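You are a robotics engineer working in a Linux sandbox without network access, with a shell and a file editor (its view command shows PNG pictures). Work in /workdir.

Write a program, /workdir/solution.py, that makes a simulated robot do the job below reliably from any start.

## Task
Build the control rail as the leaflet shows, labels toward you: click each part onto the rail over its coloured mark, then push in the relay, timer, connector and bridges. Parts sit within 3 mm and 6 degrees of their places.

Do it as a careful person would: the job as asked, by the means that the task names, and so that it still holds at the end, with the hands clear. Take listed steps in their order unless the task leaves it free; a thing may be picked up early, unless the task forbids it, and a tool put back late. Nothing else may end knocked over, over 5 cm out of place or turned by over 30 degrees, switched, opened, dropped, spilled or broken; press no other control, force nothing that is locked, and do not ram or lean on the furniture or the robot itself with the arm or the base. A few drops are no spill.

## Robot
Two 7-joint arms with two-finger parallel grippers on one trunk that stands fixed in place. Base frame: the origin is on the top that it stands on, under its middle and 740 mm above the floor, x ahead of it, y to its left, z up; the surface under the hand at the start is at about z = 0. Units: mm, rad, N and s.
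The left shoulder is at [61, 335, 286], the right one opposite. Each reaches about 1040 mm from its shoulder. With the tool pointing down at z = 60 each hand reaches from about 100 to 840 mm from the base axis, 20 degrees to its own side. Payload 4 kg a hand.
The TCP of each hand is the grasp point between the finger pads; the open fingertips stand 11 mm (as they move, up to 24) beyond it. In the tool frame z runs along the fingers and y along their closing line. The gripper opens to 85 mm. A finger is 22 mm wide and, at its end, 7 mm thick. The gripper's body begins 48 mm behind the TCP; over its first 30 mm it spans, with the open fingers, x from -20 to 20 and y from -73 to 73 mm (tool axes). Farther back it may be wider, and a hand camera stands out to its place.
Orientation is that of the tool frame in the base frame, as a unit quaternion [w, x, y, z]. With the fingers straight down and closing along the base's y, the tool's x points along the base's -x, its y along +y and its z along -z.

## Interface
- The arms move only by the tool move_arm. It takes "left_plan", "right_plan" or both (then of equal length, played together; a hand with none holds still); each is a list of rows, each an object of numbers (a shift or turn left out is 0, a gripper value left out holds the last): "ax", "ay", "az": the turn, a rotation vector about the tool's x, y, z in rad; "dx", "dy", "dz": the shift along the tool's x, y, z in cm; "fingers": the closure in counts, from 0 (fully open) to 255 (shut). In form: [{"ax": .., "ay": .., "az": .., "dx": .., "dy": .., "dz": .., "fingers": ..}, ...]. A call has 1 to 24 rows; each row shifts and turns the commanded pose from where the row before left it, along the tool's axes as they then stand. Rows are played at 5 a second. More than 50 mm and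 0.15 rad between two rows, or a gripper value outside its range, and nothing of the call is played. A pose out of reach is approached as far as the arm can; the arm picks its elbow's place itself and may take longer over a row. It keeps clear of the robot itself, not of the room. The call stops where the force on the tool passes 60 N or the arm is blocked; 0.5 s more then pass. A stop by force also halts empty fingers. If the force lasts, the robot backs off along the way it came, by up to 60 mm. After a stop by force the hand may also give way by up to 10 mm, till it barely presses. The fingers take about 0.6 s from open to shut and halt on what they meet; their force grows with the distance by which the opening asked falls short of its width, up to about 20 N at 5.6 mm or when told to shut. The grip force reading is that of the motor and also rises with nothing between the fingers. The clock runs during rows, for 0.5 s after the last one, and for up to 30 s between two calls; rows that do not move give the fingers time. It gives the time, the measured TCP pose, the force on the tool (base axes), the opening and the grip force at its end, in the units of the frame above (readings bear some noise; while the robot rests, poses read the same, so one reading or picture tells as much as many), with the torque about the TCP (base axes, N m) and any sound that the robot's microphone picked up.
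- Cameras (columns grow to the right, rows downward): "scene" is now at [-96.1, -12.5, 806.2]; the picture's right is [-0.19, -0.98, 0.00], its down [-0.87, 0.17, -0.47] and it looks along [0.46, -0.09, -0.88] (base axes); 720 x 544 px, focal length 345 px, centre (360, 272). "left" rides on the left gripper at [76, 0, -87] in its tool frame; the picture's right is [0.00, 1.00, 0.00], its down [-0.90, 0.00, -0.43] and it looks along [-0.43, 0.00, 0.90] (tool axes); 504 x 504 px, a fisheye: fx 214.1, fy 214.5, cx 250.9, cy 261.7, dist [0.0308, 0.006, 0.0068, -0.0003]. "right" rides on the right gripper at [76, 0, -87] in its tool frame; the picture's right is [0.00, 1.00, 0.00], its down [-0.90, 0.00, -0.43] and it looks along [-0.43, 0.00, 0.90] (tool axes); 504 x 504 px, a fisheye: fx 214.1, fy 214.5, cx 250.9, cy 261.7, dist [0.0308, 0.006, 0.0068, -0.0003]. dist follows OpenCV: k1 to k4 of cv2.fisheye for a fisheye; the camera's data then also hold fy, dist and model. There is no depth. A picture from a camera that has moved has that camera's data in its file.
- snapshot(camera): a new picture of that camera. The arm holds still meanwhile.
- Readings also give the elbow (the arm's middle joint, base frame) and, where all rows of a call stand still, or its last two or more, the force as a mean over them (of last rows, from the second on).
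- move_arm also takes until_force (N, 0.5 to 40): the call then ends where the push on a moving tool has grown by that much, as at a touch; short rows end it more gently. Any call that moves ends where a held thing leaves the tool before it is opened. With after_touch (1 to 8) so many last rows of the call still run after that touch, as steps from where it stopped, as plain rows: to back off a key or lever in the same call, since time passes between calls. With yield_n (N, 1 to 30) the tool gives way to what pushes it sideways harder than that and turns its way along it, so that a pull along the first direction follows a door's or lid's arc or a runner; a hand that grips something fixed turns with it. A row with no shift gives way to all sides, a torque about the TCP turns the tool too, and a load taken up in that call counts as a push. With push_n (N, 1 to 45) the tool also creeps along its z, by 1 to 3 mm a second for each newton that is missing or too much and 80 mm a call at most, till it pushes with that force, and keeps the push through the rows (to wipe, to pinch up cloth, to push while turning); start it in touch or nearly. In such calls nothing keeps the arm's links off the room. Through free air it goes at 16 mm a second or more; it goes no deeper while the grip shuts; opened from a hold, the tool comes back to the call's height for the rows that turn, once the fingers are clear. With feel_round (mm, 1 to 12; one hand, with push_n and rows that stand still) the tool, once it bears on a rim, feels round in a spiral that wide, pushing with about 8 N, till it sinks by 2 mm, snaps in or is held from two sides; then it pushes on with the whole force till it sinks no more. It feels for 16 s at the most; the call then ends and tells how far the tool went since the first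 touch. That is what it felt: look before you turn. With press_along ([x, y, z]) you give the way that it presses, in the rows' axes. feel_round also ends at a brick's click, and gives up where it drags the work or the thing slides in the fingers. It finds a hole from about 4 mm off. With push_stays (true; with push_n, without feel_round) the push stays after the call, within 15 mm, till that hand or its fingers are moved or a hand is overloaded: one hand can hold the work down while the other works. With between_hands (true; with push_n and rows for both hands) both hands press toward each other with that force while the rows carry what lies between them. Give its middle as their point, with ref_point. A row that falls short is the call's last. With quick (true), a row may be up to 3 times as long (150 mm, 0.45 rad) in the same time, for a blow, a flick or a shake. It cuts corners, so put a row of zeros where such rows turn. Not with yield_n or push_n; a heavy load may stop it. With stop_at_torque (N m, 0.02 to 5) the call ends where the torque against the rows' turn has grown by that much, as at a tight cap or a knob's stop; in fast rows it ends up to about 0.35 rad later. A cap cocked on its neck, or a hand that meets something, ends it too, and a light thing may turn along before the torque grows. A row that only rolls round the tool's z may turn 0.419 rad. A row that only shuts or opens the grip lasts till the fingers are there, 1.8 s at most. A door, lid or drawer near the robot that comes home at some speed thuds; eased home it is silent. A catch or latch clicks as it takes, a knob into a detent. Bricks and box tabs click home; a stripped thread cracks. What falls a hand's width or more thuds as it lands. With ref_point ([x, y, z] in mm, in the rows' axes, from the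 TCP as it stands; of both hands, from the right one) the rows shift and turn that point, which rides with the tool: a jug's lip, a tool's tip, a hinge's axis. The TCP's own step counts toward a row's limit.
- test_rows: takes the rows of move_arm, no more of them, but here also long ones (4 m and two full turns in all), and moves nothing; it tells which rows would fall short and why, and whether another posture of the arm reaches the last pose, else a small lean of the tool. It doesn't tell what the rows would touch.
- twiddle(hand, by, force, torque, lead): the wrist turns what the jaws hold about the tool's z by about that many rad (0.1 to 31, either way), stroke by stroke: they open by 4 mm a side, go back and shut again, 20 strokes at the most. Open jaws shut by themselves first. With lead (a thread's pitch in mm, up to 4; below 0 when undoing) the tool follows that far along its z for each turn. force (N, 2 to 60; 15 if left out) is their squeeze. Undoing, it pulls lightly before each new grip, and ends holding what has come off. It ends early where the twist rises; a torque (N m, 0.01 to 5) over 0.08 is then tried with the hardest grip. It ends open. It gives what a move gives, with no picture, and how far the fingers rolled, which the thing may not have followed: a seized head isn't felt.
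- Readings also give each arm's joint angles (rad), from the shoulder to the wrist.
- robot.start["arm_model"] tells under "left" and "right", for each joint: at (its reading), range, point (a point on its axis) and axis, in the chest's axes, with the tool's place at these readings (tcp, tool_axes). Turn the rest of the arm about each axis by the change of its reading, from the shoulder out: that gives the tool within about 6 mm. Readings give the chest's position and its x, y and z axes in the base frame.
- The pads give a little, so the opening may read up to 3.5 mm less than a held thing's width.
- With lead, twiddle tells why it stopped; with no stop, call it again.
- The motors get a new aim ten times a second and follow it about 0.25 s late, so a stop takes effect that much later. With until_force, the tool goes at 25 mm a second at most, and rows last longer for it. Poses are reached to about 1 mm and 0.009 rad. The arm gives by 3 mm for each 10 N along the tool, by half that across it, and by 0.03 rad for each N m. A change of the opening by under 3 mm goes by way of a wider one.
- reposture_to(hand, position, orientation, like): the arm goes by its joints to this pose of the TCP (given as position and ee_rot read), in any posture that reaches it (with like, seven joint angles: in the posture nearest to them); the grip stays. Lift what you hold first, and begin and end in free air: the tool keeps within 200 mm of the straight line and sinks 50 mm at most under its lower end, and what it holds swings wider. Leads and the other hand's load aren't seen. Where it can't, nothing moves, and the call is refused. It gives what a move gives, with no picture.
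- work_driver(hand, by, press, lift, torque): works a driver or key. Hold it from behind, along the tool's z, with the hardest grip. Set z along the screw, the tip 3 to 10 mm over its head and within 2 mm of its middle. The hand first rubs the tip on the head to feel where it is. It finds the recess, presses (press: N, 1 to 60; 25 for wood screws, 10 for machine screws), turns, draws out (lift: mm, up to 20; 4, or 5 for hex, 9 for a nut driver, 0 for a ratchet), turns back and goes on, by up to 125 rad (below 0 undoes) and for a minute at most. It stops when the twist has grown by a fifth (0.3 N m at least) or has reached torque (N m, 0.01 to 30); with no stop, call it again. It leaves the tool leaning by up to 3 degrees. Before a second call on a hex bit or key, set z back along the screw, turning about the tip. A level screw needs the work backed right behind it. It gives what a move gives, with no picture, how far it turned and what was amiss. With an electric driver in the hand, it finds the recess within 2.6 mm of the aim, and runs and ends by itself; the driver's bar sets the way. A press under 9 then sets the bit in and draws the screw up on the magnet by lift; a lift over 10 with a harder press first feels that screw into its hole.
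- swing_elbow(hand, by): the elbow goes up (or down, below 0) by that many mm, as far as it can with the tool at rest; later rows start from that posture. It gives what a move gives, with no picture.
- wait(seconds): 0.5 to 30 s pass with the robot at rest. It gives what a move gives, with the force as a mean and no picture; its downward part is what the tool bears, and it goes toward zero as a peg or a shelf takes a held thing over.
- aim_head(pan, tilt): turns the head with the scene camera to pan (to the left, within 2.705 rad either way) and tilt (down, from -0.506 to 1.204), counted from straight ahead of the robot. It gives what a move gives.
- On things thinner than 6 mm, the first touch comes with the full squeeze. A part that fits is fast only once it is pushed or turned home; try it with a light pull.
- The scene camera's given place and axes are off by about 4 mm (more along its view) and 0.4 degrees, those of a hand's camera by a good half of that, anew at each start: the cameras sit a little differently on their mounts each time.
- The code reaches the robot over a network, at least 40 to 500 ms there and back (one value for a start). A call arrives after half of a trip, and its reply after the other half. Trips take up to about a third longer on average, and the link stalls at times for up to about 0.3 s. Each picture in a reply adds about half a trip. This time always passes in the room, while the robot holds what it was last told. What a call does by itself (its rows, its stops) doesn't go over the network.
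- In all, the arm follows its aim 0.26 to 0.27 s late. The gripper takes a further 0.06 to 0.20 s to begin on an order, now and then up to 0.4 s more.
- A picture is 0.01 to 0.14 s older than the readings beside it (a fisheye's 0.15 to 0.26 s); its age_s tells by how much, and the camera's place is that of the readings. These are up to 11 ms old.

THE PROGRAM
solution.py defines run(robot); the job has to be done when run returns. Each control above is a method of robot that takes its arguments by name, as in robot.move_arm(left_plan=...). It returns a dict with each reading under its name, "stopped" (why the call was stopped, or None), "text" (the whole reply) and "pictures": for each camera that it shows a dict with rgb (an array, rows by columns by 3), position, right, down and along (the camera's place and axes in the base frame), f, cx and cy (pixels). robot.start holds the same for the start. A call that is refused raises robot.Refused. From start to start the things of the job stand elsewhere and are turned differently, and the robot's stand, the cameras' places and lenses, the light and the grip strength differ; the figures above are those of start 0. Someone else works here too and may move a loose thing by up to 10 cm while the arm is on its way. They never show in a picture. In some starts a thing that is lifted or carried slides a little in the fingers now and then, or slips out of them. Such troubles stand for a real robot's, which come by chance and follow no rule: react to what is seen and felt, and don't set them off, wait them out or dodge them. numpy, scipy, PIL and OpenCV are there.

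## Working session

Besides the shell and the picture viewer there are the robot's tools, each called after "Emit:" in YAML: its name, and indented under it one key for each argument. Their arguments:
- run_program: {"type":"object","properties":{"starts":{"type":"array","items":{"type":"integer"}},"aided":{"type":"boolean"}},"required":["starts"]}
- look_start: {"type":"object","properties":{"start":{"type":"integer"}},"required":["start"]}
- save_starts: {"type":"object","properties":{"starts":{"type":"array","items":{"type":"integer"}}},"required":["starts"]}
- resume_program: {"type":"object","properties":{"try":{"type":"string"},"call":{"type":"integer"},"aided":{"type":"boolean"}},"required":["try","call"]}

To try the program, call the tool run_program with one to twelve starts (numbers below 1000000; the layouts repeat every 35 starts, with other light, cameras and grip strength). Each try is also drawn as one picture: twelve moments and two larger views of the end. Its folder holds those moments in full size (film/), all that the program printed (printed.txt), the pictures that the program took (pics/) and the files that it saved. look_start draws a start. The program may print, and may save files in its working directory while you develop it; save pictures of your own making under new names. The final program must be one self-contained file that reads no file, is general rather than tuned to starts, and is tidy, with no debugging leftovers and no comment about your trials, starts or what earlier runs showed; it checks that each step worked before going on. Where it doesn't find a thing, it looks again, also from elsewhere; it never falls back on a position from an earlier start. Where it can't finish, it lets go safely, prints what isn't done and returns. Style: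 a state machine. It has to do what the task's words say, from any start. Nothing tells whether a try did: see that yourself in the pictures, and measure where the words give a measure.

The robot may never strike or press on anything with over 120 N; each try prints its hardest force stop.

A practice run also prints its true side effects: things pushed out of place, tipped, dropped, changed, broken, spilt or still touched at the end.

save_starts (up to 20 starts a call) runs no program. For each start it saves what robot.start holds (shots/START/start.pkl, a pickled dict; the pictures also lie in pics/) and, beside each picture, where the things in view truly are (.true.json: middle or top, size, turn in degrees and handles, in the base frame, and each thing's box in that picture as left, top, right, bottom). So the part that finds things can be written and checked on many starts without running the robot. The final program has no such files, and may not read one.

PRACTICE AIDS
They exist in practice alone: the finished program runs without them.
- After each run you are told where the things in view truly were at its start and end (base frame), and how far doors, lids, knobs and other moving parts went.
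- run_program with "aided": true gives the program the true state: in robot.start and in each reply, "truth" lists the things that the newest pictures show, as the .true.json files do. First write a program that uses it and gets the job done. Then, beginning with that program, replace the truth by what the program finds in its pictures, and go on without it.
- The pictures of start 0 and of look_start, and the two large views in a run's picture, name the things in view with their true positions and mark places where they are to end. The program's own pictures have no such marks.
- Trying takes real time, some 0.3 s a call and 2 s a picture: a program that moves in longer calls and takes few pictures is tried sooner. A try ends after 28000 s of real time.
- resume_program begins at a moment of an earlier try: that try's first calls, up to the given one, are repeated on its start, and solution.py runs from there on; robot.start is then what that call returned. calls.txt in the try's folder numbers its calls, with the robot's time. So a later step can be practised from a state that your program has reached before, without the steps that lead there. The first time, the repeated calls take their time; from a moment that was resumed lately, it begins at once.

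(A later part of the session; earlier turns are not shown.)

Emit:
run_program:
  starts: [1015,1016,1017,1018,1019,1020,1021,1022,1023,1024,1025,1026]

```text
start 1015: the program ran to its end; ended at 1421 s after 926 calls; force stops 0; side effects: none; picture: runs/023_start1015/film.png
truly, at the start (base frame, mm): red bridge middle [204.0, 44.0, 5.0], turned 40.0 degrees; red bridge middle [221.0, -127.0, 5.0], turned -22.0 degrees; blue bridge middle [297.0, 101.0, 5.0], turned -19.0 degrees; power supply middle [559.0, -338.0, 28.0], turned 161.0 degrees; circuit breaker middle [210.0, -528.0, 32.0], turned -61.0 degrees; black relay socket middle [525.0, -505.0, 14.0], turned 105.0 degrees; teal timer socket middle [435.0, -514.0, 14.0], turned 66.0 degrees; grey rail terminal middle [410.0, 74.0, 23.0], turned -44.0 degrees; grey rail terminal middle [418.0, 0.0, 23.0], turned 57.0 degrees; grey rail terminal middle [58.0, 147.0, 23.0], turned 50.0 degrees; grey rail terminal middle [517.0, 315.0, 23.0], turned -43.0 degrees; blue rail terminal middle [459.0, -74.0, 23.0], turned -11.0 degrees; blue rail terminal middle [431.0, 367.0, 23.0], turned 151.0 degrees; green rail terminal middle [328.0, 405.0, 23.0], turned 170.0 degrees; green rail terminal middle [166.0, 227.0, 23.0], turned -102.0 degrees; end stop middle [549.0, 191.0, 19.0], turned 48.0 degrees
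truly, at the end (base frame, mm): red bridge middle [310.0, -84.0, 62.0], turned 90.0 degrees; red bridge middle [310.0, -109.0, 62.0], turned 90.0 degrees; blue bridge middle [310.0, -134.0, 62.0], turned 90.0 degrees; power supply middle [310.0, 12.0, 42.0], turned -90.0 degrees; circuit breaker middle [310.0, -18.0, 45.0], turned -91.0 degrees; black relay socket middle [310.0, -38.0, 28.0], turned 90.0 degrees; teal timer socket middle [310.0, -60.0, 28.0], turned 90.0 degrees; grey rail terminal middle [310.0, -78.0, 37.0], turned -90.0 degrees; grey rail terminal middle [310.0, -90.0, 37.0], turned 90.0 degrees; grey rail terminal middle [310.0, -115.0, 37.0], turned 90.0 degrees; grey rail terminal middle [310.0, -103.0, 37.0], turned -90.0 degrees; blue rail terminal middle [310.0, -140.0, 37.0], turned -90.0 degrees; blue rail terminal middle [310.0, -127.0, 37.0], turned 90.0 degrees; green rail terminal middle [310.0, -152.0, 37.0], turned 90.0 degrees; green rail terminal middle [310.0, -165.0, 37.0], turned -90.0 degrees; end stop middle [310.0, -176.0, 33.0], turned 90.0 degrees
The control rail is built.

start 1016: the simulator could not run this start; take another

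start 1017: the simulator could not run this start; take another

start 1018: the simulator could not run this start; take another

start 1019: the simulator could not run this start; take another

start 1020: the simulator could not run this start; take another

start 1021: the simulator could not run this start; take another

start 1022: the program ran to its end; ended at 1339 s after 909 calls; force stops 0; side effects: none; picture: runs/023_start1022/film.png
truly, at the start (base frame, mm): red bridge middle [508.0, 206.0, 5.0], turned -131.0 degrees; red bridge middle [183.0, 152.0, 5.0], turned -70.0 degrees; blue bridge middle [294.0, 256.0, 5.0], turned 6.0 degrees; power supply middle [153.0, -394.0, 28.0], turned -97.0 degrees; circuit breaker middle [321.0, -614.0, 32.0], turned 171.0 degrees; black relay socket middle [203.0, -296.0, 14.0], turned -9.0 degrees; teal timer socket middle [426.0, -177.0, 14.0], turned 49.0 degrees; grey rail terminal middle [571.0, 122.0, 23.0], turned 1.0 degrees; grey rail terminal middle [167.0, -82.0, 23.0], turned -167.0 degrees; grey rail terminal middle [126.0, -40.0, 23.0], turned 163.0 degrees; grey rail terminal middle [222.0, 126.0, 23.0], turned -170.0 degrees; blue rail terminal middle [80.0, 57.0, 23.0], turned -124.0 degrees; blue rail terminal middle [168.0, 256.0, 23.0], turned 147.0 degrees; green rail terminal middle [516.0, 59.0, 23.0], turned -89.0 degrees; green rail terminal middle [495.0, 96.0, 23.0], turned 96.0 degrees; end stop middle [277.0, 299.0, 19.0], turned -129.0 degrees
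truly, at the end (base frame, mm): red bridge middle [309.0, -185.0, 62.0], turned 90.0 degrees; red bridge middle [310.0, -209.0, 62.0], turned 89.0 degrees; blue bridge middle [310.0, -234.0, 62.0], turned -90.0 degrees; power supply middle [310.0, -88.0, 42.0], turned -90.0 degrees; circuit breaker middle [310.0, -118.0, 45.0], turned -90.0 degrees; black relay socket middle [310.0, -138.0, 28.0], turned -90.0 degrees; teal timer socket middle [310.0, -161.0, 28.0], turned 90.0 degrees; grey rail terminal middle [310.0, -178.0, 37.0], turned -91.0 degrees; grey rail terminal middle [310.0, -190.0, 37.0], turned -90.0 degrees; grey rail terminal middle [310.0, -203.0, 37.0], turned 89.0 degrees; grey rail terminal middle [310.0, -215.0, 37.0], turned 90.0 degrees; blue rail terminal middle [310.0, -228.0, 37.0], turned 91.0 degrees; blue rail terminal middle [310.0, -240.0, 37.0], turned 90.0 degrees; green rail terminal middle [310.0, -265.0, 37.0], turned -90.0 degrees; green rail terminal middle [310.0, -252.0, 37.0], turned 90.0 degrees; end stop middle [310.0, -276.0, 33.0], turned 89.0 degrees
Setback: the power supply is not where it was.
The control rail is built.

start 1023: the program ran to its end; ended at 1467 s after 891 calls; force stops 0; side effects: none; picture: runs/023_start1023/film.png
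truly, at the start (base frame, mm): red bridge middle [177.0, 49.0, 5.0], turned -85.0 degrees; red bridge middle [477.0, 70.0, 5.0], turned 169.0 degrees; blue bridge middle [339.0, 281.0, 5.0], turned 106.0 degrees; power supply middle [415.0, -305.0, 28.0], turned -175.0 degrees; circuit breaker middle [369.0, -607.0, 32.0], turned 166.0 degrees; black relay socket middle [454.0, -594.0, 14.0], turned -81.0 degrees; teal timer socket middle [390.0, -488.0, 18.0], turned -91.0 degrees; grey rail terminal middle [206.0, 294.0, 23.0], turned 160.0 degrees; grey rail terminal middle [119.0, 75.0, 23.0], turned 77.0 degrees; grey rail terminal middle [442.0, 291.0, 23.0], turned -87.0 degrees; grey rail terminal middle [543.0, 126.0, 23.0], turned 105.0 degrees; blue rail terminal middle [412.0, -135.0, 23.0], turned 161.0 degrees; blue rail terminal middle [114.0, 207.0, 23.0], turned 103.0 degrees; green rail terminal middle [127.0, -75.0, 23.0], turned 2.0 degrees; green rail terminal middle [453.0, -32.0, 23.0], turned -69.0 degrees; end stop middle [256.0, 272.0, 19.0], turned -50.0 degrees
truly, at the end (base frame, mm): red bridge middle [310.0, -185.0, 62.0], turned 90.0 degrees; red bridge middle [309.0, -210.0, 62.0], turned -90.0 degrees; blue bridge middle [309.0, -234.0, 62.0], turned 90.0 degrees; power supply middle [310.0, -88.0, 42.0], turned -90.0 degrees; circuit breaker middle [310.0, -118.0, 45.0], turned -91.0 degrees; black relay socket middle [310.0, -138.0, 28.0], turned -90.0 degrees; teal timer socket middle [310.0, -160.0, 28.0], turned -90.0 degrees; grey rail terminal middle [310.0, -203.0, 37.0], turned 90.0 degrees; grey rail terminal middle [310.0, -190.0, 37.0], turned 89.0 degrees; grey rail terminal middle [310.0, -178.0, 37.0], turned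 -90.0 degrees; grey rail terminal middle [310.0, -215.0, 37.0], turned 90.0 degrees; blue rail terminal middle [310.0, -228.0, 37.0], turned 90.0 degrees; blue rail terminal middle [310.0, -240.0, 37.0], turned 90.0 degrees; green rail terminal middle [310.0, -265.0, 37.0], turned 89.0 degrees; green rail terminal middle [310.0, -252.0, 37.0], turned -90.0 degrees; end stop middle [310.0, -276.0, 33.0], turned -90.0 degrees
The control rail is built.

start 1024: the simulator could not run this start; take another

start 1025: the simulator could not run this start; take another

start 1026: the program ran to its end; ended at 1480 s after 929 calls; force stops 0; side effects: none; picture: runs/023_start1026/film.png
truly, at the start (base frame, mm): red bridge middle [525.0, 257.0, 5.0], turned 136.0 degrees; red bridge middle [443.0, 229.0, 5.0], turned -123.0 degrees; blue bridge middle [459.0, 40.0, 5.0], turned 176.0 degrees; power supply middle [571.0, -447.0, 28.0], turned 15.0 degrees; circuit breaker middle [487.0, -565.0, 32.0], turned -22.0 degrees; black relay socket middle [343.0, -642.0, 14.0], turned 27.0 degrees; teal timer socket middle [145.0, -402.0, 14.0], turned 136.0 degrees; grey rail terminal middle [515.0, 160.0, 23.0], turned -143.0 degrees; grey rail terminal middle [96.0, -41.0, 23.0], turned -37.0 degrees; grey rail terminal middle [176.0, 252.0, 23.0], turned -148.0 degrees; grey rail terminal middle [166.0, -15.0, 23.0], turned 167.0 degrees; blue rail terminal middle [240.0, 247.0, 23.0], turned 120.0 degrees; blue rail terminal middle [512.0, 86.0, 23.0], turned 172.0 degrees; green rail terminal middle [211.0, -135.0, 23.0], turned -173.0 degrees; green rail terminal middle [373.0, 259.0, 23.0], turned 78.0 degrees; end stop middle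 [70.0, 151.0, 19.0], turned 83.0 degrees
truly, at the end (base frame, mm): red bridge middle [310.0, -185.0, 62.0], turned 90.0 degrees; red bridge middle [310.0, -209.0, 62.0], turned 90.0 degrees; blue bridge middle [311.0, -234.0, 62.0], turned 90.0 degrees; power supply middle [310.0, -88.0, 42.0], turned -90.0 degrees; circuit breaker middle [310.0, -118.0, 45.0], turned -90.0 degrees; black relay socket middle [310.0, -138.0, 28.0], turned -90.0 degrees; teal timer socket middle [310.0, -160.0, 28.0], turned 90.0 degrees; grey rail terminal middle [310.0, -178.0, 37.0], turned -89.0 degrees; grey rail terminal middle [310.0, -190.0, 37.0], turned -91.0 degrees; grey rail terminal middle [310.0, -215.0, 37.0], turned 90.0 degrees; grey rail terminal middle [310.0, -203.0, 37.0], turned 90.0 degrees; blue rail terminal middle [310.0, -240.0, 37.0], turned 90.0 degrees; blue rail terminal middle [310.0, -227.0, 37.0], turned 90.0 degrees; green rail terminal middle [310.0, -252.0, 37.0], turned 90.0 degrees; green rail terminal middle [310.0, -265.0, 37.0], turned 90.0 degrees; end stop middle [310.0, -276.0, 33.0], turned 89.0 degrees
The control rail is built.
```

```bash
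cd /workdir; ls -d runs/023_*; for r in runs/023_*; do echo $r $(ls $r | tr '\n' ' ') $(wc -l < $r/calls.txt 2>/dev/null); done; df -h /workdir /tmp; free -m; du -sh runs; uptime; ps aux --sort=-%mem | head -8 | cut -c1-200
```

```text
runs/023_start1015
runs/023_start1016
runs/023_start1017
runs/023_start1018
runs/023_start1019
runs/023_start1020
runs/023_start1021
runs/023_start1022
runs/023_start1023
runs/023_start1024
runs/023_start1025
runs/023_start1026
runs/023_start1015 calls.txt film film.png pics printed.txt solution.py 926
runs/023_start1016 pics printed.txt solution.py
runs/023_start1017 pics printed.txt solution.py
runs/023_start1018 pics printed.txt solution.py
runs/023_start1019 pics printed.txt solution.py
runs/023_start1020 pics printed.txt solution.py
runs/023_start1021 pics printed.txt solution.py
runs/023_start1022 calls.txt film film.png pics printed.txt solution.py 909
runs/023_start1023 calls.txt film film.png pics printed.txt solution.py 891
runs/023_start1024 pics printed.txt solution.py
runs/023_start1025 pics printed.txt solution.py
runs/023_start1026 calls.txt film film.png pics printed.txt solution.py 928
Filesystem      Size  Used Avail Use% Mounted on
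/dev/vda        252G  7.1G   75G   9% /
/dev/vda        252G  7.1G   75G   9% /
               total        used        free      shared  buff/cache   available
Mem:            3987         395        3294          13         561        3591
Swap:              0           0           0
5.3G	runs
 00:51:42 up  8:06,  0 users,  load average: 0.48, 0.93, 1.21
USER       PID %CPU %MEM    VSZ   RSS TTY      STAT START   TIME COMMAND
root         1  0.6  0.3  64232 12488 ?        S<Ll Dec21   3:08 /process_api --firecracker-init --addr 0.0.0.0:2024 --max-ws-buffer-size 32768 --block-local-connections --log-vsock-port 5002 --contro
agent      570  0.0  0.1   6016  5044 ?        Ss   Dec21   0:01 bash /dev/fd/3
agent     7432 50.0  0.1   7112  4220 ?        R    00:51   0:00 ps aux --sort=-%mem
agent     7434  0.0  0.0   7696  3404 ?        S    00:51   0:00 cut -c1-200
agent     7363  0.0  0.0   6016  3332 ?        S    00:51   0:00 bash /dev/fd/3
agent     7433  0.0  0.0   7696  3228 ?        S    00:51   0:00 head -8bash: runs/023_start1016/calls.txt: No such file or directory
bash: runs/023_start1017/calls.txt: No such file or directory
bash: runs/023_start1018/calls.txt: No such file or directory
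bash: runs/023_start1019/calls.txt: No such file or directory
bash: runs/023_start1020/calls.txt: No such file or directory
bash: runs/023_start1021/calls.txt: No such file or directory
bash: runs/023_start1024/calls.txt: No such file or directory
bash: runs/023_start1025/calls.txt: No such file or directory
```

```bash
cd /workdir && for s in 1015 1016 1017 1018 1019 1020 1021 1022 1023 1024 1025 1026; do r=runs/023_start$s; l=$(ls $r/pics | sort -n | tail -1); echo $s $(ls $r/pics | wc -l) $l $(stat -c %y $r/solution.py | cut -c12-19) $(stat -c %y $r/pics/$l | cut -c12-19) "[$(cat $r/printed.txt | tr '\n' ' ' | cut -c1-300)]"; done
```

```text
1015 262 983_right.png 00:21:25 00:00:00 [The control rail is built. ]
1016 274 1013_right.png 00:21:26 00:00:00 [Setback: the power supply is not where it was. Setback: the breaker has slid in the hand. Setback: the right arm was stopped: stopped (right hand): the held thing left the tool; the commanded pose is now the measured one. ]
1017 264 1009_right.png 00:22:03 00:00:00 [Setback: the red bridge has slipped from the grip. ]
1018 302 1097_right.png 00:20:50 00:00:00 [Setback: the green terminal has slid in the hand. Setback: the green terminal has slipped from the grip. Setback: the timer has slid in the hand. Setback: the timer has slipped from the grip. Setback: the left arm was stopped: stopped (left hand): the held thing left the tool; the commanded pose is ]
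1019 276 1044_left.png 00:21:26 00:00:00 [Setback: the left hand was stopped on its way up: stopped in row 4 (left hand): the held thing left the tool; the commanded pose is now the measured one. Setback: the breaker has slid in the hand. Setback: the blue terminal has slid in the hand. ]
1020 260 968_right.png 00:21:25 00:00:00 [Setback: the grey terminal has slid in the hand. Setback: the end stop has slid in the hand. ]
1021 296 1113_left.png 00:20:49 00:00:00 [Setback: the teal socket has slid in the hand. Setback: the grey terminal has slid in the hand. Setback: the grey terminal has slid in the hand. Setback: the right hand was stopped on its way up: stopped in row 5 (right hand): the held thing left the tool; the commanded pose is now the measured one.]
1022 266 965_left.png 00:22:07 00:00:00 [Setback: the power supply is not where it was. The control rail is built. ]
1023 260 950_left.png 00:22:03 00:00:00 [The control rail is built. ]
1024 296 1100_left.png 00:20:47 00:00:00 [Setback: the right hand was stopped on its way up: stopped in row 5 (right hand): the held thing left the tool; the commanded pose is now the measured one. Setback: the fingers closed to 0 mm on the teal socket. Setback: the grey terminal has slid in the hand. Setback: the red bridge has slid in the]
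1025 262 999_left.png 00:20:49 00:00:00 [The control rail is built. ]
1026 264 987_left.png 00:22:06 00:00:00 [The control rail is built. ]
```

```bash
cd /workdir && for s in 1016 1017 1018 1019 1020 1021 1024 1025; do echo == $s; cut -c1-110 runs/023_start$s/printed.txt; stat -c '%y %n' runs/023_start$s/printed.txt runs/023_start$s; done; stat -c '%y %n' runs/023_start10{15,22,23,26}/film.png; python dev/endsheet.py 023
```

```text
== 1016
Setback: the power supply is not where it was.
Setback: the breaker has slid in the hand.
Setback: the right arm was stopped: stopped (right hand): the held thing left the tool; the commanded pose is 
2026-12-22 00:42:30.165665050 +0000 runs/023_start1016/printed.txt
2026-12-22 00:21:27.632449274 +0000 runs/023_start1016
== 1017
Setback: the red bridge has slipped from the grip.
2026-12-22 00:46:56.684449274 +0000 runs/023_start1017/printed.txt
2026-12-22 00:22:04.776449274 +0000 runs/023_start1017
== 1018
Setback: the green terminal has slid in the hand.
Setback: the green terminal has slipped from the grip.
Setback: the timer has slid in the hand.
Setback: the timer has slipped from the grip.
Setback: the left arm was stopped: stopped (left hand): the held thing left the tool; the commanded pose is no
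Setback: the blue bridge has slid in the hand.
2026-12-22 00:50:44.384449274 +0000 runs/023_start1018/printed.txt
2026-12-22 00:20:51.164449274 +0000 runs/023_start1018
== 1019
Setback: the left hand was stopped on its way up: stopped in row 4 (left hand): the held thing left the tool; 
Setback: the breaker has slid in the hand.
Setback: the blue terminal has slid in the hand.
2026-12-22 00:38:37.444449274 +0000 runs/023_start1019/printed.txt
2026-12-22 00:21:28.072449274 +0000 runs/023_start1019
== 1020
Setback: the grey terminal has slid in the hand.
Setback: the end stop has slid in the hand.
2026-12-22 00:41:11.376449274 +0000 runs/023_start1020/printed.txt
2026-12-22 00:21:26.008449274 +0000 runs/023_start1020
== 1021
Setback: the teal socket has slid in the hand.
Setback: the grey terminal has slid in the hand.
Setback: the grey terminal has slid in the hand.
Setback: the right hand was stopped on its way up: stopped in row 5 (right hand): the held thing left the tool
The control rail is built.
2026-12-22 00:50:27.060449274 +0000 runs/023_start1021/printed.txt
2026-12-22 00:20:49.884449274 +0000 runs/023_start1021
== 1024
Setback: the right hand was stopped on its way up: stopped in row 5 (right hand): the held thing left the tool
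Setback: the fingers closed to 0 mm on the teal socket.
Setback: the grey terminal has slid in the hand.
Setback: the red bridge has slid in the hand.
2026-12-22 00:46:08.384449274 +0000 runs/023_start1024/printed.txt
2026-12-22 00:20:48.156449274 +0000 runs/023_start1024
== 1025
The control rail is built.
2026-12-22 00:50:26.652449274 +0000 runs/023_start1025/printed.txt
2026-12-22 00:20:50.500449274 +0000 runs/023_start1025
1970-01-01 00:00:00.000000000 +0000 runs/023_start1015/film.png
1970-01-01 00:00:00.000000000 +0000 runs/023_start1022/film.png
1970-01-01 00:00:00.000000000 +0000 runs/023_start1023/film.png
1970-01-01 00:00:00.000000000 +0000 runs/023_start1026/film.png
```

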